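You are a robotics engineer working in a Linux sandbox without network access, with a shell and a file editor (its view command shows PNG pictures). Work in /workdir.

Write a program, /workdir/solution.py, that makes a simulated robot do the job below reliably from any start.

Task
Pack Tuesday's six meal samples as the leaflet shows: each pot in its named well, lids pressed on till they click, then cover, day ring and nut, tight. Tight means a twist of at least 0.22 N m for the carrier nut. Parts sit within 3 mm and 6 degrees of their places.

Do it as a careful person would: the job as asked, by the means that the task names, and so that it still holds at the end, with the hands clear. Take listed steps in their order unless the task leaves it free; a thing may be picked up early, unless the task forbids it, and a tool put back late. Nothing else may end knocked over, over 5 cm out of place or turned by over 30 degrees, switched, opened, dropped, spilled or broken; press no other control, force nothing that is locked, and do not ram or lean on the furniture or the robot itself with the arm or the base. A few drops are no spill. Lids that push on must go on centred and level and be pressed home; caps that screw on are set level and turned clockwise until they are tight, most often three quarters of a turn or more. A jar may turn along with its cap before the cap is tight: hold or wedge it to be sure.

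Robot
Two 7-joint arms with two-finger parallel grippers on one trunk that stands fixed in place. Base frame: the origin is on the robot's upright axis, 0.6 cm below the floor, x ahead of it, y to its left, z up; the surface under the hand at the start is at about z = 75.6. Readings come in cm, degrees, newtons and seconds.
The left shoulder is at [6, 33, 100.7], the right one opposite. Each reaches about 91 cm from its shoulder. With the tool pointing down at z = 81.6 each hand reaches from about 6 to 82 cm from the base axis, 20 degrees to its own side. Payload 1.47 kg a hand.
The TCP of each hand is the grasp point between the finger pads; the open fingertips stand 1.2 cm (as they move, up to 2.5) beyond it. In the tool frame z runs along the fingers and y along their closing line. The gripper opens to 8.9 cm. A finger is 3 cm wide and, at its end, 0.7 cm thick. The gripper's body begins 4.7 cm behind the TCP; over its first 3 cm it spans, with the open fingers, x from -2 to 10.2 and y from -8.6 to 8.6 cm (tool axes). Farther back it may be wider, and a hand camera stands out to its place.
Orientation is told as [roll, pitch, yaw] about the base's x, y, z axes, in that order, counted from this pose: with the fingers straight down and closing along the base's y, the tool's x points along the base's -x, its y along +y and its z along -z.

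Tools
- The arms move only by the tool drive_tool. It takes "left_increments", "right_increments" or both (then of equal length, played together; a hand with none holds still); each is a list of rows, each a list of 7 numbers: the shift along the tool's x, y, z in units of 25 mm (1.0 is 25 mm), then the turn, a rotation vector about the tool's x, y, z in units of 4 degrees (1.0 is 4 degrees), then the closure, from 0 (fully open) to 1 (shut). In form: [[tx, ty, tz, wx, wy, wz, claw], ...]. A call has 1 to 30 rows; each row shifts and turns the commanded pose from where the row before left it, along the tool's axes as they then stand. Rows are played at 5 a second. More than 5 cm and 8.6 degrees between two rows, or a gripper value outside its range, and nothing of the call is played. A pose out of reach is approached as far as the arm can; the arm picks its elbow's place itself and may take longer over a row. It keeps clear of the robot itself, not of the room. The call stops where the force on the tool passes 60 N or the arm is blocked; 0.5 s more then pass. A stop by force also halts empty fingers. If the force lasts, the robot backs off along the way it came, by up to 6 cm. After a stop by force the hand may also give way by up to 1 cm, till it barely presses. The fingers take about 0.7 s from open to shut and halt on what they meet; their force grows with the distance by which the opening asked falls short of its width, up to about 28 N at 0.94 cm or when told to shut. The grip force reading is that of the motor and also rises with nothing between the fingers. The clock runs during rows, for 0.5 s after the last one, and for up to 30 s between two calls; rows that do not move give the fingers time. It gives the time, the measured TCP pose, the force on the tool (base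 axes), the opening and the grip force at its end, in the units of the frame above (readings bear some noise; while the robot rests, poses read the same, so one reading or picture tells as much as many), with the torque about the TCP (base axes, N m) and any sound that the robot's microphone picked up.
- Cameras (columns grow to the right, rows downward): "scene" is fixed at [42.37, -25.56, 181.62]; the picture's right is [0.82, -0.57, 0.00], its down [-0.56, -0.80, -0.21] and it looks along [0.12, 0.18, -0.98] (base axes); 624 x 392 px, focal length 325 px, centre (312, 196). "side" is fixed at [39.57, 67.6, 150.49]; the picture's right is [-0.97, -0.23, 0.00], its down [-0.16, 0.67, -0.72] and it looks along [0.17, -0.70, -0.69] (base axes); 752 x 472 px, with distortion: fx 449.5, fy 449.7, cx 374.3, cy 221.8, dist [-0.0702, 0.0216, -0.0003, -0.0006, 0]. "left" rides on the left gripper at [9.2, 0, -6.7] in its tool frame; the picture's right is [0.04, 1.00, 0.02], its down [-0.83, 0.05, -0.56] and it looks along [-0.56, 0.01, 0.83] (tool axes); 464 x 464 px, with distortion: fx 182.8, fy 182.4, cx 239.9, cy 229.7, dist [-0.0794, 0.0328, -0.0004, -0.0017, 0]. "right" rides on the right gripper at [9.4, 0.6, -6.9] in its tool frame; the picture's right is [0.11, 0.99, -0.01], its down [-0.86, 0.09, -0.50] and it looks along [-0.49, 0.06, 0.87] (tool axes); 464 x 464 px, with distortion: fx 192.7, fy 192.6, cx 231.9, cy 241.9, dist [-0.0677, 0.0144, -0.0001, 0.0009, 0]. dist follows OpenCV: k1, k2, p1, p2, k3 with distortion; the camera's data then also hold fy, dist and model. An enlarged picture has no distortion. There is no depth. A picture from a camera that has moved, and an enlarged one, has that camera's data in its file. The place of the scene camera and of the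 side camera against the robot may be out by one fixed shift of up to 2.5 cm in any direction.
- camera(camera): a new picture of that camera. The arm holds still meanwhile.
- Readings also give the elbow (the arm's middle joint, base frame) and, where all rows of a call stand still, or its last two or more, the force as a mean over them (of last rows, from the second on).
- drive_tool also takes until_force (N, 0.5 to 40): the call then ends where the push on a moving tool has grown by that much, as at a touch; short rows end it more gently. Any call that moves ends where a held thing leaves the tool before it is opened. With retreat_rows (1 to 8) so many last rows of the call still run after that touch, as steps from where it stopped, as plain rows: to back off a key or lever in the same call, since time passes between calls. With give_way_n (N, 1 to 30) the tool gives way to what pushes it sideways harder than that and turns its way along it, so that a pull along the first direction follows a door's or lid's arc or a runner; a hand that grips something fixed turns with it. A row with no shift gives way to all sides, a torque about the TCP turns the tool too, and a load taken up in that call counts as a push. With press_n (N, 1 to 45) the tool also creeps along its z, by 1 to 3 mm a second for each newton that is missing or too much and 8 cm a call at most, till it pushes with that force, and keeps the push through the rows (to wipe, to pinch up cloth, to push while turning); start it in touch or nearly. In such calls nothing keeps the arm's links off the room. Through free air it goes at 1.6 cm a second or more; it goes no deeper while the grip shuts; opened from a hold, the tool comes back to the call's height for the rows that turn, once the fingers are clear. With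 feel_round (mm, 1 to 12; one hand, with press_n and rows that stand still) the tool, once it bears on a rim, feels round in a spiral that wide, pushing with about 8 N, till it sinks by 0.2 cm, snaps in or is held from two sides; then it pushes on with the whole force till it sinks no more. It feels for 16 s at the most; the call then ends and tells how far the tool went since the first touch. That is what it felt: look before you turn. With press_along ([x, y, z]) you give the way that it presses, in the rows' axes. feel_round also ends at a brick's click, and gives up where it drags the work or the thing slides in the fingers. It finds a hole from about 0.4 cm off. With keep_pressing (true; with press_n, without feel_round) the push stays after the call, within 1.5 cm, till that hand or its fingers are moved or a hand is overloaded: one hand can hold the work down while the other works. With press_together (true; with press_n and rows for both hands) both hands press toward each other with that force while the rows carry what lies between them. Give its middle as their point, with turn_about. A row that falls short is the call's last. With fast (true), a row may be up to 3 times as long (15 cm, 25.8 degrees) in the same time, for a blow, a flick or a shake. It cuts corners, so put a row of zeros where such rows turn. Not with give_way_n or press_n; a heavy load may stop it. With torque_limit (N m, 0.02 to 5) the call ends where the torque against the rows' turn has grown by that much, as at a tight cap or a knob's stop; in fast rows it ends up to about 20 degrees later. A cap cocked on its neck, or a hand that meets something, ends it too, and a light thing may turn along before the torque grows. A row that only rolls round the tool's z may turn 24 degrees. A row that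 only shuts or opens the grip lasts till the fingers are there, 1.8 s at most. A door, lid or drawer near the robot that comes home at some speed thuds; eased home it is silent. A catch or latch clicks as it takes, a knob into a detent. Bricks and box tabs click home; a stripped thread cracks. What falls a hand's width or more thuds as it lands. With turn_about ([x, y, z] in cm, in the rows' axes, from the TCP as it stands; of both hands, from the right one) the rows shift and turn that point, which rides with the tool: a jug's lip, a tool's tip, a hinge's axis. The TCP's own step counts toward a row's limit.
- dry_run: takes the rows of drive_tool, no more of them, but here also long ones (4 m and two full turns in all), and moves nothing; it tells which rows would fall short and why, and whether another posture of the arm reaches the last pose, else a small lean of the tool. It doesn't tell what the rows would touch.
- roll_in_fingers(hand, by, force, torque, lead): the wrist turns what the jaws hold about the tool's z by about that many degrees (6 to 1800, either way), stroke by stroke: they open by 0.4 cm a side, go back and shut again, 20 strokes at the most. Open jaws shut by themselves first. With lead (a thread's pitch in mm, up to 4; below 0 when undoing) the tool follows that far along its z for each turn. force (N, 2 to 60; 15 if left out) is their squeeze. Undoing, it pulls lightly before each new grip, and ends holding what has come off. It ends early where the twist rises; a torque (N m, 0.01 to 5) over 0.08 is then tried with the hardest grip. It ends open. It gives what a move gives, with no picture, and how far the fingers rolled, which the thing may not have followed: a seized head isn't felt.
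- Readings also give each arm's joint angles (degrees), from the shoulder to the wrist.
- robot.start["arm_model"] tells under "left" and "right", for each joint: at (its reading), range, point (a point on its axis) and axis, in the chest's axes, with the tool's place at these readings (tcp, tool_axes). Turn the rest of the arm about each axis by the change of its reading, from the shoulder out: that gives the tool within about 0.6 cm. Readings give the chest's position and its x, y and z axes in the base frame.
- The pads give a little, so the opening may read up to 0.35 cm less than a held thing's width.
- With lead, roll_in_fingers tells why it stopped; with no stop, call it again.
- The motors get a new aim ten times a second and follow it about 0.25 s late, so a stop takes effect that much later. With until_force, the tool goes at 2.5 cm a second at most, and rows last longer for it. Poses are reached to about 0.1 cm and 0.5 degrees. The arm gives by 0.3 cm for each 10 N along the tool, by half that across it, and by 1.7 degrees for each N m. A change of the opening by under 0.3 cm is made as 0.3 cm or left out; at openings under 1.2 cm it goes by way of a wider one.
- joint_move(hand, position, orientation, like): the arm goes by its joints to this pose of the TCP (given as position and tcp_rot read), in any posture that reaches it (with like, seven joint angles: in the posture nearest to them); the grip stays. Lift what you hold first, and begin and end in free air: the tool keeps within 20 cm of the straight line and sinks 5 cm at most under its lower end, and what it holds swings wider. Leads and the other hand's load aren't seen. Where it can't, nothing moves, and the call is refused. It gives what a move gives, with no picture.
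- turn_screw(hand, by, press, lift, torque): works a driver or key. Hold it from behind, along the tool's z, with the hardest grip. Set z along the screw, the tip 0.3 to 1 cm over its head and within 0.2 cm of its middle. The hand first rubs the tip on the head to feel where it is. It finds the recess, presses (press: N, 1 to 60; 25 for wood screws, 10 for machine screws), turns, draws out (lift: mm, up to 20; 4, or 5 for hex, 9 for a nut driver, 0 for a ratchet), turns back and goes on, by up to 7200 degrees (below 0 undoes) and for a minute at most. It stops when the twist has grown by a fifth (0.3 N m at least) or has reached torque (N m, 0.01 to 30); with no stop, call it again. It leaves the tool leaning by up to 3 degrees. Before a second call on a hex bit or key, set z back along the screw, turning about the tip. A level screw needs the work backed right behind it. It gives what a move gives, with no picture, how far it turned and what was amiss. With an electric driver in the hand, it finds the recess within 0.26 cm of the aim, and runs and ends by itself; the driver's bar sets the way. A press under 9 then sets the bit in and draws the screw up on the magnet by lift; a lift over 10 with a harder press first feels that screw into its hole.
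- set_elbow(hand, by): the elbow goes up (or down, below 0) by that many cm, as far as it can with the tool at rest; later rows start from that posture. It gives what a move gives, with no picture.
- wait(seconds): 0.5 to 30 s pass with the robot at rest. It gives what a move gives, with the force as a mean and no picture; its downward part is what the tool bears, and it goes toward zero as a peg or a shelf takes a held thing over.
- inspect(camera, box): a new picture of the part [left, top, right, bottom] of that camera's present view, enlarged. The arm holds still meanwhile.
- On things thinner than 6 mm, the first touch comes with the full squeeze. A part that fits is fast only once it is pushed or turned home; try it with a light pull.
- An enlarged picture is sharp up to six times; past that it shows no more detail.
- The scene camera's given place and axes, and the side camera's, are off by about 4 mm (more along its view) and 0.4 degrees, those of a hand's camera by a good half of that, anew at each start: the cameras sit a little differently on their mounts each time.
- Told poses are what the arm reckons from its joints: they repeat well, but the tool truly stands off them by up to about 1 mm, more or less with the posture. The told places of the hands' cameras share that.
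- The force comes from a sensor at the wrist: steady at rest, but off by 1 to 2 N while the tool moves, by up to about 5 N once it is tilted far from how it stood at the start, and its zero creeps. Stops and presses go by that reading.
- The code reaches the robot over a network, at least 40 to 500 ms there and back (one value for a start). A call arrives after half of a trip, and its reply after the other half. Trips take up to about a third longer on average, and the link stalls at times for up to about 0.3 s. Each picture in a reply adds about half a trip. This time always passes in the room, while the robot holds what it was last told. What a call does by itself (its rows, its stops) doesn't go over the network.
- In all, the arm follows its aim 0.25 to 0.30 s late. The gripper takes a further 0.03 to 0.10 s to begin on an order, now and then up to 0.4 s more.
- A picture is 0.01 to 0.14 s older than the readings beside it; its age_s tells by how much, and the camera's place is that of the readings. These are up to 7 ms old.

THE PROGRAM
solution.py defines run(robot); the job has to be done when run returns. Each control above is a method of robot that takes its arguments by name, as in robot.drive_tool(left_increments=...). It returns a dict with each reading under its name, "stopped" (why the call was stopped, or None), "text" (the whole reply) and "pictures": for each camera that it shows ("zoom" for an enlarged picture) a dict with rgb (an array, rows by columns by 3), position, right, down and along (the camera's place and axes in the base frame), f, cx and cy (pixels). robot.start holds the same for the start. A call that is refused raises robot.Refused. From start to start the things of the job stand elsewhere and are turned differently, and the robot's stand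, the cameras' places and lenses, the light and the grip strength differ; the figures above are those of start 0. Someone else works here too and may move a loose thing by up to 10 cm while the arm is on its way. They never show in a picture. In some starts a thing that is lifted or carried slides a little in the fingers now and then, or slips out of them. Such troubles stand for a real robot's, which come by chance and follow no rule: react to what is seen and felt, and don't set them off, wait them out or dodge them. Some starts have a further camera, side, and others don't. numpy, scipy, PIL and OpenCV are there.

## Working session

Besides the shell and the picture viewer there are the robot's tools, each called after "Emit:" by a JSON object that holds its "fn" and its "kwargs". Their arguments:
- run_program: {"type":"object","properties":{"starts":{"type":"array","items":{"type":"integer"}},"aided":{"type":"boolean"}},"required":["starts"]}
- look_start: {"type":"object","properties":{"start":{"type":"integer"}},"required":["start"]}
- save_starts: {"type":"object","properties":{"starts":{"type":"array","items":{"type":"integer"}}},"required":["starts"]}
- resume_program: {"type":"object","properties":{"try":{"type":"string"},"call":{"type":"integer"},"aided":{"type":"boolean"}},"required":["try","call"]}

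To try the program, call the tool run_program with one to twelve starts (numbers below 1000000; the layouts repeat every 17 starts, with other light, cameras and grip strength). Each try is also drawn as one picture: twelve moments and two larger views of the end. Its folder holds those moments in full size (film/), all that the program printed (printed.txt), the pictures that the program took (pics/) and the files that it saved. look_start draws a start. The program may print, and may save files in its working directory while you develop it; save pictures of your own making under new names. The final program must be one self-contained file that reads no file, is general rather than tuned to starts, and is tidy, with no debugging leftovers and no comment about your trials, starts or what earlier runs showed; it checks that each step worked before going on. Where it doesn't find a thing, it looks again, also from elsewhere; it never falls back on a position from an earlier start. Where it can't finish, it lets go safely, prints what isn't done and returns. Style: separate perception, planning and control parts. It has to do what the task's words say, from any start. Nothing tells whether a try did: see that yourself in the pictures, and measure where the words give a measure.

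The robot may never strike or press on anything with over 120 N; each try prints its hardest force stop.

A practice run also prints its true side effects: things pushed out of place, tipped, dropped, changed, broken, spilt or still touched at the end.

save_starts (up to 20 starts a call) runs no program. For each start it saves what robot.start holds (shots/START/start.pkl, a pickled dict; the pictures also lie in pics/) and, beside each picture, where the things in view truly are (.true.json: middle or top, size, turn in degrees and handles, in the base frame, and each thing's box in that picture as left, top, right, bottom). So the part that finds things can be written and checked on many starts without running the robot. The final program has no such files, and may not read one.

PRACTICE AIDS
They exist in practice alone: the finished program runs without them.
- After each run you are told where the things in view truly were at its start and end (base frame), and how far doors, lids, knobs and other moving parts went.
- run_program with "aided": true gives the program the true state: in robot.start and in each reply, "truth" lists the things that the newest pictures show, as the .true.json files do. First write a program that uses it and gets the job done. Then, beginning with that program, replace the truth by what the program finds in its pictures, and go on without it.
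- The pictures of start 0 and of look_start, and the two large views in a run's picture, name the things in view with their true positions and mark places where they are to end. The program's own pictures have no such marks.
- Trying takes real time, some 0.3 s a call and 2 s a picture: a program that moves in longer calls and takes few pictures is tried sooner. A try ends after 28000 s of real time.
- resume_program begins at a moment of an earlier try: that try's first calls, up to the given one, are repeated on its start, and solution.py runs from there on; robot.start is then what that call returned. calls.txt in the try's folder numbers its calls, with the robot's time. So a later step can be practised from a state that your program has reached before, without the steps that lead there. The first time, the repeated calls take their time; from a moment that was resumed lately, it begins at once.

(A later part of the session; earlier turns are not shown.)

Emit:
{"fn": "run_program", "kwargs": {"starts": [233333,283336,333339,383342,433345,483348,533351,583354,633357,683360,733363,783366]}}

```text
start 233333: the program ran to its end; ended at 992 s after 398 calls; force stops 0; side effects: none; picture: runs/056_start233333/film.png
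truly, at the start (base frame, cm): sample carrier middle [54.3, 4.3, 80.9], turned 4.0 degrees; soup sample pot middle [48.5, 36.3, 78.1], turned 146.0 degrees; stew sample pot middle [48.6, -27.8, 78.1], turned -5.0 degrees; peas sample pot middle [50.8, -20.0, 78.1], turned 119.0 degrees; mash sample pot middle [50.7, 19.4, 78.1], turned 12.0 degrees; carrots sample pot middle [47.9, 27.9, 78.1], turned 118.0 degrees; berries sample pot middle [50.0, -11.6, 78.1], turned -7.0 degrees; carrier cover middle [60.7, 29.4, 76.1], turned -103.0 degrees; tuesday ring middle [57.8, -22.1, 75.8], turned -158.0 degrees; sample lid middle [39.4, 20.1, 76.0], turned 4.0 degrees; sample lid middle [38.6, 39.6, 76.0], turned 154.0 degrees; sample lid middle [38.8, 30.5, 76.0], turned -27.0 degrees; sample lid middle [38.4, -29.7, 76.0], turned -89.0 degrees; sample lid middle [40.6, -10.4, 76.0], turned 130.0 degrees; sample lid middle [38.1, -21.7, 76.0], turned 58.0 degrees; carrier nut middle [64.8, -19.0, 76.1], turned -82.0 degrees
truly, at the end (base frame, cm): sample carrier middle [54.2, 4.3, 80.9], turned 4.0 degrees; soup sample pot middle [46.9, 3.8, 78.9], turned 110.0 degrees; stew sample pot middle [50.2, 10.3, 78.9], turned 37.0 degrees; peas sample pot middle [57.5, 10.8, 78.9], turned 125.0 degrees; mash sample pot middle [61.4, 4.8, 78.9], turned 73.0 degrees; carrots sample pot middle [58.2, -1.9, 78.9], turned 70.0 degrees; berries sample pot middle [51.0, -2.2, 78.9], turned -13.0 degrees; carrier cover middle [54.2, 4.3, 83.3], turned -127.0 degrees; tuesday ring middle [54.2, 4.2, 84.9], turned -129.0 degrees; sample lid middle [51.1, -2.2, 81.6], turned 34.0 degrees; sample lid middle [58.2, -1.9, 81.5], turned 64.0 degrees; sample lid middle [57.5, 10.8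, 81.5], turned -63.0 degrees; sample lid middle [61.4, 4.8, 81.5], turned 37.0 degrees; sample lid middle [46.9, 3.8, 81.5], turned 125.0 degrees; sample lid middle [50.2, 10.3, 81.5], turned 76.0 degrees; carrier nut middle [54.2, 4.3, 86.5], turned 21.0 degrees
All is packed, every lid clicked and the nut took 0.42 N m.

start 283336: the program ran to its end; ended at 865 s after 410 calls; force stops 0; side effects: none; picture: runs/056_start283336/film.png
truly, at the start (base frame, cm): sample carrier middle [54.8, 1.8, 82.0], turned -87.0 degrees; soup sample pot middle [47.8, 37.3, 79.3], turned -144.0 degrees; stew sample pot middle [52.3, 19.8, 79.3], turned -120.0 degrees; peas sample pot middle [56.3, -30.3, 79.3], turned -153.0 degrees; mash sample pot middle [49.5, 26.9, 79.3], turned 24.0 degrees; carrots sample pot middle [56.1, -15.0, 79.3], turned 67.0 degrees; berries sample pot middle [54.2, -23.1, 79.3], turned 9.0 degrees; carrier cover middle [63.2, 28.1, 77.3], turned 154.0 degrees; tuesday ring middle [63.7, -24.6, 77.0], turned 68.0 degrees; sample lid middle [41.7, 19.5, 77.2], turned -3.0 degrees; sample lid middle [40.4, 37.3, 77.2], turned -159.0 degrees; sample lid middle [40.8, 27.6, 77.2], turned -164.0 degrees; sample lid middle [49.0, -32.5, 77.2], turned 111.0 degrees; sample lid middle [47.2, -14.9, 77.2], turned -167.0 degrees; sample lid middle [46.3, -25.0, 77.2], turned 16.0 degrees; carrier nut middle [73.2, -20.8, 77.3], turned -95.0 degrees
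truly, at the end (base frame, cm): sample carrier middle [54.8, 1.8, 82.0], turned -87.0 degrees; soup sample pot middle [54.3, 8.9, 80.0], turned -102.0 degrees; stew sample pot middle [60.6, 5.7, 80.0], turned -120.0 degrees; peas sample pot middle [61.0, -1.3, 80.0], turned -140.0 degrees; mash sample pot middle [55.0, -5.2, 80.0], turned -19.0 degrees; carrots sample pot middle [48.7, -2.1, 80.0], turned 37.0 degrees; berries sample pot middle [48.3, 5.1, 80.0], turned 57.0 degrees; carrier cover middle [54.7, 1.9, 84.4], turned 106.0 degrees; tuesday ring middle [54.7, 1.8, 85.9], turned 92.0 degrees; sample lid middle [48.7, -2.1, 82.6], turned -27.0 degrees; sample lid middle [55.0, -5.2, 82.6], turned 100.0 degrees; sample lid middle [54.3, 8.9, 82.6], turned 172.0 degrees; sample lid middle [60.6, 5.7, 82.6], turned 104.0 degrees; sample lid middle [61.0, -1.3, 82.6], turned 146.0 degrees; sample lid middle [48.3, 5.1, 82.6], turned 69.0 degrees; carrier nut middle [54.8, 1.8, 87.5], turned 70.0 degrees
All is packed, every lid clicked and the nut took 0.38 N m.

start 333339: the program ran to its end; ended at 969 s after 400 calls; force stops 0; side effects: none; picture: runs/056_start333339/film.png
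truly, at the start (base frame, cm): sample carrier middle [56.3, 1.9, 80.5], turned -108.0 degrees; soup sample pot middle [58.0, 34.2, 77.6], turned -55.0 degrees; stew sample pot middle [55.3, 17.9, 77.6], turned -175.0 degrees; peas sample pot middle [51.8, -24.7, 77.6], turned -2.0 degrees; mash sample pot middle [53.0, -34.7, 77.6], turned 41.0 degrees; carrots sample pot middle [55.0, -15.6, 77.6], turned -8.0 degrees; berries sample pot middle [55.6, 26.1, 77.6], turned 82.0 degrees; carrier cover middle [67.8, 23.1, 75.6], turned -131.0 degrees; tuesday ring middle [61.2, -25.1, 75.3], turned 87.0 degrees; sample lid middle [44.8, 18.1, 75.5], turned 75.0 degrees; sample lid middle [49.0, 36.3, 75.5], turned -125.0 degrees; sample lid middle [48.2, 28.1, 75.5], turned -165.0 degrees; sample lid middle [43.2, -33.9, 75.5], turned -84.0 degrees; sample lid middle [45.5, -15.1, 75.5], turned -55.0 degrees; sample lid middle [44.1, -25.9, 75.5], turned 97.0 degrees; carrier nut middle [72.2, -18.1, 75.6], turned -11.0 degrees
truly, at the end (base frame, cm): sample carrier middle [56.2, 1.9, 80.5], turned -108.0 degrees; soup sample pot middle [58.5, 8.9, 78.4], turned -31.0 degrees; stew sample pot middle [63.3, 3.4, 78.4], turned 173.0 degrees; peas sample pot middle [61.0, -3.5, 78.4], turned 35.0 degrees; mash sample pot middle [53.8, -5.0, 78.4], turned 78.0 degrees; carrots sample pot middle [49.0, 0.5, 78.4], turned -19.0 degrees; berries sample pot middle [51.3, 7.5, 78.4], turned 46.0 degrees; carrier cover middle [56.2, 1.9, 82.9], turned -161.0 degrees; tuesday ring middle [56.2, 2.0, 84.5], turned 111.0 degrees; sample lid middle [53.8, -5.0, 81.0], turned -158.0 degrees; sample lid middle [58.5, 8.9, 81.0], turned -53.0 degrees; sample lid middle [63.3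, 3.4, 81.0], turned -147.0 degrees; sample lid middle [49.0, 0.5, 81.0], turned -12.0 degrees; sample lid middle [61.0, -3.5, 81.0], turned -122.0 degrees; sample lid middle [51.3, 7.5, 81.0], turned 92.0 degrees; carrier nut middle [56.2, 1.9, 86.1], turned 128.0 degrees
All is packed, every lid clicked and the nut took 0.39 N m.

start 383342: the program ran to its end; ended at 835 s after 395 calls; force stops 0; side effects: none; picture: runs/056_start383342/film.png
truly, at the start (base frame, cm): sample carrier middle [65.6, 12.2, 82.2], turned -85.0 degrees; soup sample pot middle [62.9, -3.7, 79.4], turned -175.0 degrees; stew sample pot middle [60.8, 28.6, 79.4], turned -136.0 degrees; peas sample pot middle [63.3, 38.9, 79.4], turned 121.0 degrees; mash sample pot middle [60.9, 48.4, 79.4], turned 131.0 degrees; carrots sample pot middle [62.0, -12.4, 79.4], turned -135.0 degrees; berries sample pot middle [63.0, -20.1, 79.4], turned -87.0 degrees; carrier cover middle [74.3, 36.5, 77.4], turned -177.0 degrees; tuesday ring middle [69.6, -12.7, 77.1], turned 172.0 degrees; sample lid middle [54.1, 30.3, 77.3], turned -61.0 degrees; sample lid middle [53.9, 46.3, 77.3], turned -170.0 degrees; sample lid middle [54.7, 39.1, 77.3], turned -44.0 degrees; sample lid middle [55.7, -20.9, 77.3], turned -6.0 degrees; sample lid middle [53.3, -5.3, 77.3], turned -37.0 degrees; sample lid middle [52.1, -13.0, 77.3], turned 84.0 degrees; carrier nut middle [76.0, -9.5, 77.4], turned -153.0 degrees
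truly, at the end (base frame, cm): sample carrier middle [65.5, 12.2, 82.2], turned -85.0 degrees; soup sample pot middle [64.8, 19.4, 80.1], turned -92.0 degrees; stew sample pot middle [71.3, 16.3, 80.1], turned -142.0 degrees; peas sample pot middle [71.9, 9.2, 80.1], turned 55.0 degrees; mash sample pot middle [66.0, 5.1, 80.1], turned 71.0 degrees; carrots sample pot middle [59.5, 8.1, 80.1], turned -123.0 degrees; berries sample pot middle [58.9, 15.4, 80.1], turned -14.0 degrees; carrier cover middle [65.5, 12.3, 84.5], turned 159.0 degrees; tuesday ring middle [65.4, 12.3, 86.1], turned -121.0 degrees; sample lid middle [71.3, 16.3, 82.7], turned -17.0 degrees; sample lid middle [66.0, 5.1, 82.7], turned 113.0 degrees; sample lid middle [71.9, 9.2, 82.7], turned -116.0 degrees; sample lid middle [59.5, 8.1, 82.7], turned -24.0 degrees; sample lid middle [64.8, 19.4, 82.7], turned -104.0 degrees; sample lid middle [58.9, 15.4, 82.7], turned 121.0 degrees; carrier nut middle [65.5, 12.2, 87.6], turned -48.0 degrees
All is packed, every lid clicked and the nut took 0.39 N m.

start 433345: the program ran to its end; ended at 1087 s after 462 calls; force stops 0; side effects: none; picture: runs/056_start433345/film.png
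truly, at the start (base frame, cm): sample carrier middle [66.0, 10.1, 80.4], turned -106.0 degrees; soup sample pot middle [62.9, -17.3, 77.9], turned 99.0 degrees; stew sample pot middle [57.4, 34.2, 77.9], turned -174.0 degrees; peas sample pot middle [61.4, 39.7, 77.9], turned 133.0 degrees; mash sample pot middle [56.3, 27.8, 77.9], turned -176.0 degrees; carrots sample pot middle [65.0, -25.0, 77.9], turned -15.0 degrees; berries sample pot middle [59.5, -10.3, 77.9], turned -122.0 degrees; carrier cover middle [70.3, 32.6, 76.2], turned -7.0 degrees; tuesday ring middle [69.8, -15.1, 75.9], turned 112.0 degrees; sample lid middle [49.7, 27.2, 76.0], turned 146.0 degrees; sample lid middle [49.8, 42.4, 76.0], turned 76.0 degrees; sample lid middle [50.3, 35.3, 76.0], turned -158.0 degrees; sample lid middle [56.7, -25.4, 76.0], turned 116.0 degrees; sample lid middle [51.3, -11.9, 76.0], turned 107.0 degrees; sample lid middle [55.5, -18.7, 76.0], turned 75.0 degrees; carrier nut middle [74.8, -10.0, 76.2], turned 177.0 degrees
truly, at the end (base frame, cm): sample carrier middle [66.0, 10.1, 80.4], turned -106.0 degrees; soup sample pot middle [67.6, 16.2, 78.6], turned -146.0 degrees; stew sample pot middle [72.1, 11.7, 78.6], turned 151.0 degrees; peas sample pot middle [70.4, 5.5, 78.6], turned -179.0 degrees; mash sample pot middle [64.1, 3.9, 78.6], turned 120.0 degrees; carrots sample pot middle [59.7, 8.4, 78.6], turned -67.0 degrees; berries sample pot middle [61.4, 14.7, 78.6], turned -116.0 degrees; carrier cover middle [65.9, 10.1, 82.5], turned -30.0 degrees; tuesday ring middle [65.9, 10.0, 83.9], turned 179.0 degrees; sample lid middle [67.6, 16.2, 80.9], turned -94.0 degrees; sample lid middle [64.1, 3.9, 80.9], turned -61.0 degrees; sample lid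 middle [72.1, 11.7, 80.9], turned 154.0 degrees; sample lid middle [61.4, 14.7, 80.9], turned 39.0 degrees; sample lid middle [59.7, 8.4, 80.9], turned 35.0 degrees; sample lid middle [70.4, 5.5, 80.9], turned 3.0 degrees; carrier nut middle [66.0, 10.1, 85.3], turned -7.0 degrees
Setback: the fingers read 1.5 cm, not the width of the nut.
All is packed, every lid clicked and the nut took 0.44 N m.

start 483348: the program ran to its end; ended at 1003 s after 418 calls; force stops 0; side effects: none; picture: runs/056_start483348/film.png
truly, at the start (base frame, cm): sample carrier middle [64.9, 6.5, 81.2], turned -86.0 degrees; soup sample pot middle [60.9, -21.1, 78.4], turned 126.0 degrees; stew sample pot middle [62.0, -29.9, 78.4], turned 34.0 degrees; peas sample pot middle [64.7, 39.1, 78.4], turned 1.0 degrees; mash sample pot middle [64.5, 22.9, 78.4], turned 118.0 degrees; carrots sample pot middle [62.0, -13.2, 78.4], turned 123.0 degrees; berries sample pot middle [63.8, 31.3, 78.4], turned -74.0 degrees; carrier cover middle [76.4, 27.0, 76.4], turned -47.0 degrees; tuesday ring middle [69.1, -19.2, 76.1], turned -131.0 degrees; sample lid middle [56.3, 26.1, 76.3], turned -68.0 degrees; sample lid middle [55.9, 41.2, 76.3], turned -159.0 degrees; sample lid middle [55.7, 33.9, 76.3], turned -178.0 degrees; sample lid middle [53.6, -29.3, 76.3], turned 57.0 degrees; sample lid middle [50.6, -10.0, 76.3], turned 106.0 degrees; sample lid middle [51.5, -19.1, 76.3], turned -11.0 degrees; carrier nut middle [77.0, -18.0, 76.4], turned -104.0 degrees
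truly, at the end (base frame, cm): sample carrier middle [64.9, 6.5, 81.2], turned -86.0 degrees; soup sample pot middle [64.3, 13.8, 79.1], turned 180.0 degrees; stew sample pot middle [70.8, 10.6, 79.1], turned -25.0 degrees; peas sample pot middle [71.3, 3.3, 79.1], turned -72.0 degrees; mash sample pot middle [65.2, -0.8, 79.1], turned 76.0 degrees; carrots sample pot middle [58.7, 2.4, 79.1], turned 92.0 degrees; berries sample pot middle [58.3, 9.8, 79.1], turned -98.0 degrees; carrier cover middle [64.9, 6.4, 83.6], turned -23.0 degrees; tuesday ring middle [64.8, 6.5, 85.2], turned -65.0 degrees; sample lid middle [71.3, 3.3, 81.7], turned -122.0 degrees; sample lid middle [58.3, 9.8, 81.7], turned 81.0 degrees; sample lid middle [64.3, 13.8, 81.7], turned 63.0 degrees; sample lid middle [58.7, 2.4, 81.7], turned 70.0 degrees; sample lid middle [65.2, -0.8, 81.7], turned -14.0 degrees; sample lid middle [70.8, 10.6, 81.7], turned 87.0 degrees; carrier nut middle [64.9, 6.5, 86.8], turned -154.0 degrees
All is packed, every lid clicked and the nut took 0.40 N m.

start 533351: the program ran to its end; ended at 916 s after 407 calls; force stops 0; side effects: none; picture: runs/056_start533351/film.png
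truly, at the start (base frame, cm): sample carrier middle [54.6, 9.2, 80.2], turned -98.0 degrees; soup sample pot middle [52.9, -8.3, 77.7], turned -117.0 degrees; stew sample pot middle [49.4, 32.2, 77.7], turned 16.0 degrees; peas sample pot middle [52.4, -15.8, 77.7], turned 3.0 degrees; mash sample pot middle [49.7, 26.3, 77.7], turned -84.0 degrees; carrots sample pot middle [50.1, 42.0, 77.7], turned -71.0 degrees; berries sample pot middle [51.9, -21.7, 77.7], turned -80.0 degrees; carrier cover middle [63.9, 32.5, 75.9], turned -74.0 degrees; tuesday ring middle [59.4, -16.0, 75.6], turned 41.0 degrees; sample lid middle [41.7, 26.3, 75.8], turned 170.0 degrees; sample lid middle [41.7, 40.9, 75.8], turned 59.0 degrees; sample lid middle [43.0, 34.3, 75.8], turned -125.0 degrees; sample lid middle [43.0, -22.7, 75.8], turned 62.0 degrees; sample lid middle [46.8, -9.8, 75.8], turned 33.0 degrees; sample lid middle [45.9, -16.3, 75.8], turned -59.0 degrees; carrier nut middle [65.6, -14.6, 75.9], turned 76.0 degrees
truly, at the end (base frame, cm): sample carrier middle [54.6, 9.2, 80.2], turned -99.0 degrees; soup sample pot middle [55.4, 15.5, 78.3], turned -45.0 degrees; stew sample pot middle [60.4, 11.5, 78.3], turned -9.0 degrees; peas sample pot middle [59.5, 5.2, 78.3], turned 33.0 degrees; mash sample pot middle [53.5, 2.9, 78.3], turned -138.0 degrees; carrots sample pot middle [48.5, 6.8, 78.3], turned -114.0 degrees; berries sample pot middle [49.4, 13.2, 78.3], turned -44.0 degrees; carrier cover middle [54.5, 9.1, 82.3], turned -139.0 degrees; tuesday ring middle [54.5, 9.2, 83.7], turned 89.0 degrees; sample lid middle [49.4, 13.2, 80.6], turned 26.0 degrees; sample lid middle [53.5, 2.9, 80.6], turned -73.0 degrees; sample lid middle [55.4, 15.5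, 80.6], turned -113.0 degrees; sample lid middle [48.5, 6.8, 80.6], turned 163.0 degrees; sample lid middle [59.5, 5.2, 80.6], turned 21.0 degrees; sample lid middle [60.4, 11.5, 80.6], turned 12.0 degrees; carrier nut middle [54.6, 9.2, 85.1], turned -150.0 degrees
All is packed, every lid clicked and the nut took 0.43 N m.

start 583354: the program ran to its end; ended at 843 s after 406 calls; force stops 0; side effects: none; picture: runs/056_start583354/film.png
truly, at the start (base frame, cm): sample carrier middle [47.3, 10.3, 81.6], turned -97.0 degrees; soup sample pot middle [45.6, -5.5, 78.8], turned 171.0 degrees; stew sample pot middle [42.4, 34.9, 78.8], turned -102.0 degrees; peas sample pot middle [41.7, -22.1, 78.8], turned -15.0 degrees; mash sample pot middle [44.7, 26.1, 78.8], turned -77.0 degrees; carrots sample pot middle [41.3, 45.6, 78.8], turned -173.0 degrees; berries sample pot middle [42.9, -12.9, 78.8], turned -18.0 degrees; carrier cover middle [56.6, -21.4, 76.8], turned -147.0 degrees; tuesday ring middle [55.1, 34.3, 76.5], turned -6.0 degrees; sample lid middle [32.3, -22.1, 76.7], turned -28.0 degrees; sample lid middle [35.2, -7.3, 76.7], turned 76.0 degrees; sample lid middle [34.4, -15.4, 76.7], turned -2.0 degrees; sample lid middle [36.3, 26.6, 76.7], turned -8.0 degrees; sample lid middle [34.0, 43.7, 76.7], turned 93.0 degrees; sample lid middle [33.1, 34.1, 76.7], turned -86.0 degrees; carrier nut middle [61.1, 41.0, 76.8], turned 2.0 degrees
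truly, at the end (base frame, cm): sample carrier middle [47.3, 10.3, 81.6], turned -97.0 degrees; soup sample pot middle [48.1, 17.5, 79.5], turned 165.0 degrees; stew sample pot middle [53.7, 13.1, 79.5], turned -124.0 degrees; peas sample pot middle [52.9, 6.0, 79.5], turned 4.0 degrees; mash sample pot middle [46.3, 3.1, 79.5], turned -125.0 degrees; carrots sample pot middle [40.5, 7.6, 79.5], turned 138.0 degrees; berries sample pot middle [41.5, 14.7, 79.5], turned 5.0 degrees; carrier cover middle [47.2, 10.3, 83.9], turned -111.0 degrees; tuesday ring middle [47.2, 10.2, 85.5], turned -36.0 degrees; sample lid middle [46.3, 3.1, 82.1], turned 14.0 degrees; sample lid middle [52.9, 6.0, 82.1], turned 117.0 degrees; sample lid middle [41.5, 14.7, 82.1], turned 10.0 degrees; sample lid middle [53.7, 13.1, 82.1], turned 4.0 degrees; sample lid middle [40.5, 7.6, 82.1], turned 44.0 degrees; sample lid middle [48.1, 17.5, 82.1], turned -110.0 degrees; carrier nut middle [47.3, 10.3, 87.0], turned 32.0 degrees
All is packed, every lid clicked and the nut took 0.45 N m.

start 633357: the program ran to its end; ended at 982 s after 462 calls; force stops 0; side effects: none; picture: runs/056_start633357/film.png
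truly, at the start (base frame, cm): sample carrier middle [47.5, 8.4, 80.3], turned -101.0 degrees; soup sample pot middle [50.6, -26.8, 77.5], turned -135.0 degrees; stew sample pot middle [44.5, 34.6, 77.5], turned -14.0 degrees; peas sample pot middle [45.3, 42.3, 77.5], turned 157.0 degrees; mash sample pot middle [43.1, 23.6, 77.5], turned -132.0 degrees; carrots sample pot middle [46.3, -9.3, 77.5], turned -140.0 degrees; berries sample pot middle [49.4, -16.5, 77.5], turned -61.0 degrees; carrier cover middle [55.6, 31.7, 75.5], turned 70.0 degrees; tuesday ring middle [56.0, -16.7, 75.2], turned -12.0 degrees; sample lid middle [34.4, 22.9, 75.4], turned -21.0 degrees; sample lid middle [35.0, 40.0, 75.4], turned 39.0 degrees; sample lid middle [34.5, 30.9, 75.4], turned -43.0 degrees; sample lid middle [41.1, -26.9, 75.4], turned 11.0 degrees; sample lid middle [36.7, -10.8, 75.4], turned 160.0 degrees; sample lid middle [40.7, -19.6, 75.4], turned 52.0 degrees; carrier nut middle [64.9, -10.5, 75.5], turned 134.0 degrees
truly, at the end (base frame, cm): sample carrier middle [47.5, 8.4, 80.3], turned -101.0 degrees; soup sample pot middle [48.8, 15.4, 78.3], turned -106.0 degrees; stew sample pot middle [54.3, 10.7, 78.3], turned -39.0 degrees; peas sample pot middle [52.9, 3.6, 78.3], turned 103.0 degrees; mash sample pot middle [46.1, 1.2, 78.3], turned -180.0 degrees; carrots sample pot middle [40.5, 6.1, 78.3], turned -129.0 degrees; berries sample pot middle [42.0, 13.1, 78.3], turned -30.0 degrees; carrier cover middle [47.5, 8.4, 82.7], turned 46.0 degrees; tuesday ring middle [47.4, 8.4, 84.3], turned 17.0 degrees; sample lid middle [46.1, 1.2, 80.9], turned -86.0 degrees; sample lid middle [54.3, 10.7, 80.9], turned 87.0 degrees; sample lid middle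 [42.0, 13.1, 80.9], turned 166.0 degrees; sample lid middle [48.8, 15.4, 80.9], turned 65.0 degrees; sample lid middle [40.5, 6.1, 80.9], turned -141.0 degrees; sample lid middle [52.9, 3.6, 80.9], turned 27.0 degrees; carrier nut middle [64.9, -10.5, 75.5], turned 134.0 degrees
Setback: the nut isn't where it was.
Setback: the nut isn't where it was.
Setback: the nut isn't where it was.
Setback: the nut isn't where it was.
Setback: the nut isn't where it was.
Setback: the nut isn't where it was.
Setback: no hand can bring the nut to its place.
Not done: nut

start 683360: the program ran to its end; ended at 975 s after 424 calls; force stops 0; side effects: none; picture: runs/056_start683360/film.png
truly, at the start (base frame, cm): sample carrier middle [62.6, 11.5, 82.0], turned -90.0 degrees; soup sample pot middle [59.4, -23.0, 79.2], turned 6.0 degrees; stew sample pot middle [58.3, 44.4, 79.2], turned 133.0 degrees; peas sample pot middle [60.6, 27.2, 79.2], turned -65.0 degrees; mash sample pot middle [61.1, -16.5, 79.2], turned -154.0 degrees; carrots sample pot middle [60.8, -8.3, 79.2], turned 130.0 degrees; berries sample pot middle [60.6, 33.9, 79.2], turned -107.0 degrees; carrier cover middle [72.7, 35.4, 77.2], turned -9.0 degrees; tuesday ring middle [69.5, -16.2, 76.9], turned 24.0 degrees; sample lid middle [52.4, 26.9, 77.1], turned 87.0 degrees; sample lid middle [50.2, 46.6, 77.1], turned -123.0 degrees; sample lid middle [52.0, 36.2, 77.1], turned -41.0 degrees; sample lid middle [51.2, -23.0, 77.1], turned -129.0 degrees; sample lid middle [49.5, -8.3, 77.1], turned 165.0 degrees; sample lid middle [50.6, -15.4, 77.1], turned 27.0 degrees; carrier nut middle [77.7, -11.1, 77.2], turned -23.0 degrees
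truly, at the end (base frame, cm): sample carrier middle [62.6, 11.5, 82.0], turned -90.0 degrees; soup sample pot middle [62.5, 18.8, 79.9], turned 7.0 degrees; stew sample pot middle [68.8, 15.0, 79.9], turned 104.0 degrees; peas sample pot middle [68.7, 7.8, 79.9], turned -89.0 degrees; mash sample pot middle [62.4, 4.3, 79.9], turned -118.0 degrees; carrots sample pot middle [56.1, 8.0, 79.9], turned 136.0 degrees; berries sample pot middle [56.2, 15.1, 79.9], turned -137.0 degrees; carrier cover middle [62.5, 11.4, 84.4], turned -45.0 degrees; tuesday ring middle [62.5, 11.4, 86.0], turned 85.0 degrees; sample lid middle [68.8, 15.0, 82.6], turned 16.0 degrees; sample lid middle [62.4, 4.3, 82.6], turned 135.0 degrees; sample lid middle [68.7, 7.8, 82.6], turned -71.0 degrees; sample lid middle [56.2, 15.1, 82.6], turned -63.0 degrees; sample lid middle [56.1, 8.0, 82.6], turned -99.0 degrees; sample lid middle [62.5, 18.8, 82.6], turned -105.0 degrees; carrier nut middle [62.6, 11.5, 87.6], turned -67.0 degrees
Setback: the lid isn't where it was.
All is packed, every lid clicked and the nut took 0.48 N m.

start 733363: the program ran to its end; ended at 930 s after 425 calls; force stops 0; side effects: none; picture: runs/056_start733363/film.png
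truly, at the start (base frame, cm): sample carrier middle [62.3, -3.1, 81.9], turned -98.0 degrees; soup sample pot middle [59.2, -29.2, 79.1], turned -14.0 degrees; stew sample pot middle [62.4, 28.2, 79.1], turned 115.0 degrees; peas sample pot middle [61.2, 21.2, 79.1], turned 69.0 degrees; mash sample pot middle [57.7, -19.3, 79.1], turned 122.0 degrees; carrots sample pot middle [59.5, 13.5, 79.1], turned 99.0 degrees; berries sample pot middle [59.6, -36.0, 79.1], turned -124.0 degrees; carrier cover middle [74.6, 16.6, 77.0], turned 121.0 degrees; tuesday ring middle [66.3, -29.8, 76.7], turned -25.0 degrees; sample lid middle [52.7, 16.2, 76.9], turned -68.0 degrees; sample lid middle [51.9, 33.0, 76.9], turned -55.0 degrees; sample lid middle [54.1, 24.0, 76.9], turned -26.0 degrees; sample lid middle [47.2, -37.1, 76.9], turned -76.0 degrees; sample lid middle [48.4, -20.2, 76.9], turned -153.0 degrees; sample lid middle [48.8, -29.7, 76.9], turned -55.0 degrees; carrier nut middle [77.0, -22.6, 77.0], turned -87.0 degrees
truly, at the end (base frame, cm): sample carrier middle [62.2, -3.1, 81.9], turned -98.0 degrees; soup sample pot middle [63.1, 4.1, 79.8], turned 16.0 degrees; stew sample pot middle [68.8, -0.5, 79.8], turned 85.0 degrees; peas sample pot middle [67.8, -7.7, 79.8], turned 119.0 degrees; mash sample pot middle [61.0, -10.4, 79.8], turned 152.0 degrees; carrots sample pot middle [55.3, -5.8, 79.8], turned 86.0 degrees; berries sample pot middle [56.3, 1.3, 79.8], turned -78.0 degrees; carrier cover middle [62.1, -3.1, 84.3], turned 132.0 degrees; tuesday ring middle [62.1, -3.1, 85.9], turned -1.0 degrees; sample lid middle [68.8, -0.5, 82.4], turned -14.0 degrees; sample lid middle [55.3, -5.8, 82.4], turned -148.0 degrees; sample lid middle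 [63.1, 4.1, 82.4], turned -81.0 degrees; sample lid middle [61.0, -10.4, 82.4], turned 57.0 degrees; sample lid middle [67.8, -7.7, 82.4], turned 111.0 degrees; sample lid middle [56.3, 1.3, 82.4], turned -44.0 degrees; carrier nut middle [62.2, -3.1, 87.4], turned -101.0 degrees
All is packed, every lid clicked and the nut took 0.47 N m.

start 783366: the program ran to its end; ended at 871 s after 390 calls; force stops 0; side effects: none; picture: runs/056_start783366/film.png
truly, at the start (base frame, cm): sample carrier middle [55.7, 1.1, 81.4], turned -93.0 degrees; soup sample pot middle [52.5, 36.6, 78.5], turned -12.0 degrees; stew sample pot middle [52.3, -14.2, 78.5], turned 152.0 degrees; peas sample pot middle [51.1, 27.0, 78.5], turned -106.0 degrees; mash sample pot middle [49.5, -34.0, 78.5], turned 177.0 degrees; carrots sample pot middle [51.4, 17.5, 78.5], turned 15.0 degrees; berries sample pot middle [50.4, -26.0, 78.5], turned -63.0 degrees; carrier cover middle [66.0, 25.6, 76.5], turned 108.0 degrees; tuesday ring middle [59.1, -25.0, 76.1], turned -69.0 degrees; sample lid middle [43.4, 20.3, 76.3], turned -48.0 degrees; sample lid middle [43.4, 35.1, 76.3], turned -146.0 degrees; sample lid middle [42.6, 27.8, 76.3], turned -100.0 degrees; sample lid middle [40.4, -32.9, 76.3], turned -127.0 degrees; sample lid middle [44.3, -14.8, 76.3], turned 152.0 degrees; sample lid middle [40.9, -22.6, 76.3], turned -34.0 degrees; carrier nut middle [66.5, -21.4, 76.5], turned -81.0 degrees
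truly, at the end (base frame, cm): sample carrier middle [55.6, 1.1, 81.4], turned -93.0 degrees; soup sample pot middle [55.9, 8.5, 79.2], turned 31.0 degrees; stew sample pot middle [62.1, 4.3, 79.2], turned -179.0 degrees; peas sample pot middle [61.7, -2.9, 79.2], turned -129.0 degrees; mash sample pot middle [55.0, -6.3, 79.2], turned -136.0 degrees; carrots sample pot middle [48.9, -2.1, 79.2], turned 4.0 degrees; berries sample pot middle [49.4, 5.2, 79.2], turned -21.0 degrees; carrier cover middle [55.7, 1.1, 83.8], turned 42.0 degrees; tuesday ring middle [55.6, 1.2, 85.4], turned -45.0 degrees; sample lid middle [62.1, 4.3, 81.9], turned -90.0 degrees; sample lid middle [49.4, 5.2, 81.9], turned 118.0 degrees; sample lid middle [48.9, -2.1, 81.9], turned -159.0 degrees; sample lid middle [55.0, -6.3, 81.9], turned 5.0 degrees; sample lid middle [61.7, -2.9, 81.9], turned 129.0 degrees; sample lid middle [55.9, 8.5, 81.9], turned -22.0 degrees; carrier nut middle [55.6, 1.1, 87.0], turned 89.0 degrees
All is packed, every lid clicked and the nut took 0.40 N m.
```

```bash
cd /workdir && cp solution.py out/banked_056.py && ls runs/056_start633357/pics | grep png | tail -70 | tr '\n' ' '; tail -120 runs/056_start633357/calls.txt | cut -c1-150 | head -60
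```

```text
312_zoom.png 320_zoom.png 327_zoom.png 332_zoom.png 335_zoom.png 341_zoom.png 348_zoom.png 351_zoom.png 355_zoom.png 357_zoom.png 359_zoom.png 362_zoom.png 364_zoom.png 367_zoom.png 369_zoom.png 371_zoom.png 373_zoom.png 376_zoom.png 381_zoom.png 383_zoom.png 385_zoom.png 387_zoom.png 389_zoom.png 392_zoom.png 394_zoom.png 396_zoom.png 398_zoom.png 402_zoom.png 406_zoom.png 408_zoom.png 410_zoom.png 412_zoom.png 414_zoom.png 417_zoom.png 419_zoom.png 422_zoom.png 424_zoom.png 427_zoom.png 431_zoom.png 433_zoom.png 435_zoom.png 437_zoom.png 439_zoom.png 443_zoom.png 445_zoom.png 447_zoom.png 449_zoom.png 453_zoom.png 457_zoom.png 459_zoom.png 462_zoom.png 464_zoom.png 466_zoom.png 469_zoom.png 471_zoom.png 473_zoom.png 475_zoom.png 478_zoom.png 482_zoom.png 485_zoom.png 487_zoom.png 489_zoom.png 491_zoom.png 494_zoom.png 496_zoom.png 498_zoom.png 500_zoom.png 502_zoom.png 505_zoom.png 511_zoom.png 343 681.7 s inspect
344 684.7 s drive_tool
345 684.8 s inspect
346 687.5 s drive_tool
347 691.7 s drive_tool
348 691.7 s inspect
349 694.8 s drive_tool
350 694.8 s inspect
351 697.7 s drive_tool
352 697.7 s inspect
353 700.8 s drive_tool
354 700.8 s inspect
355 708.7 s drive_tool
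356 714.0 s drive_tool
357 714.0 s inspect
358 715.1 s drive_tool
359 717.3 s drive_tool
360 721.0 s drive_tool
361 721.0 s inspect
362 724.2 s drive_tool
363 724.3 s inspect
364 727.5 s drive_tool
365 727.6 s inspect
366 730.6 s drive_tool
367 730.6 s inspect
368 733.7 s drive_tool
369 733.7 s inspect
370 736.5 s drive_tool
371 740.7 s drive_tool
372 740.8 s inspect
373 744.0 s drive_tool
374 744.0 s inspect
375 746.9 s drive_tool
376 746.9 s inspect
377 750.0 s drive_tool
378 750.0 s inspect
379 757.5 s drive_tool
380 763.2 s drive_tool
381 763.3 s inspect
382 764.4 s drive_tool
383 766.7 s drive_tool
384 771.0 s drive_tool
385 771.0 s inspect
386 773.9 s drive_tool
387 773.9 s inspect
388 777.4 s drive_tool
389 777.4 s inspect
390 780.5 s drive_tool
391 780.5 s inspect
392 783.6 s drive_tool
393 783.6 s inspect
394 786.9 s drive_tool
395 791.7 s drive_tool
396 791.7 s inspect
397 794.8 s drive_tool
398 794.8 s inspect
399 798.1 s drive_tool
400 798.1 s inspect
401 801.2 s drive_tool
402 801.2 s inspect
```

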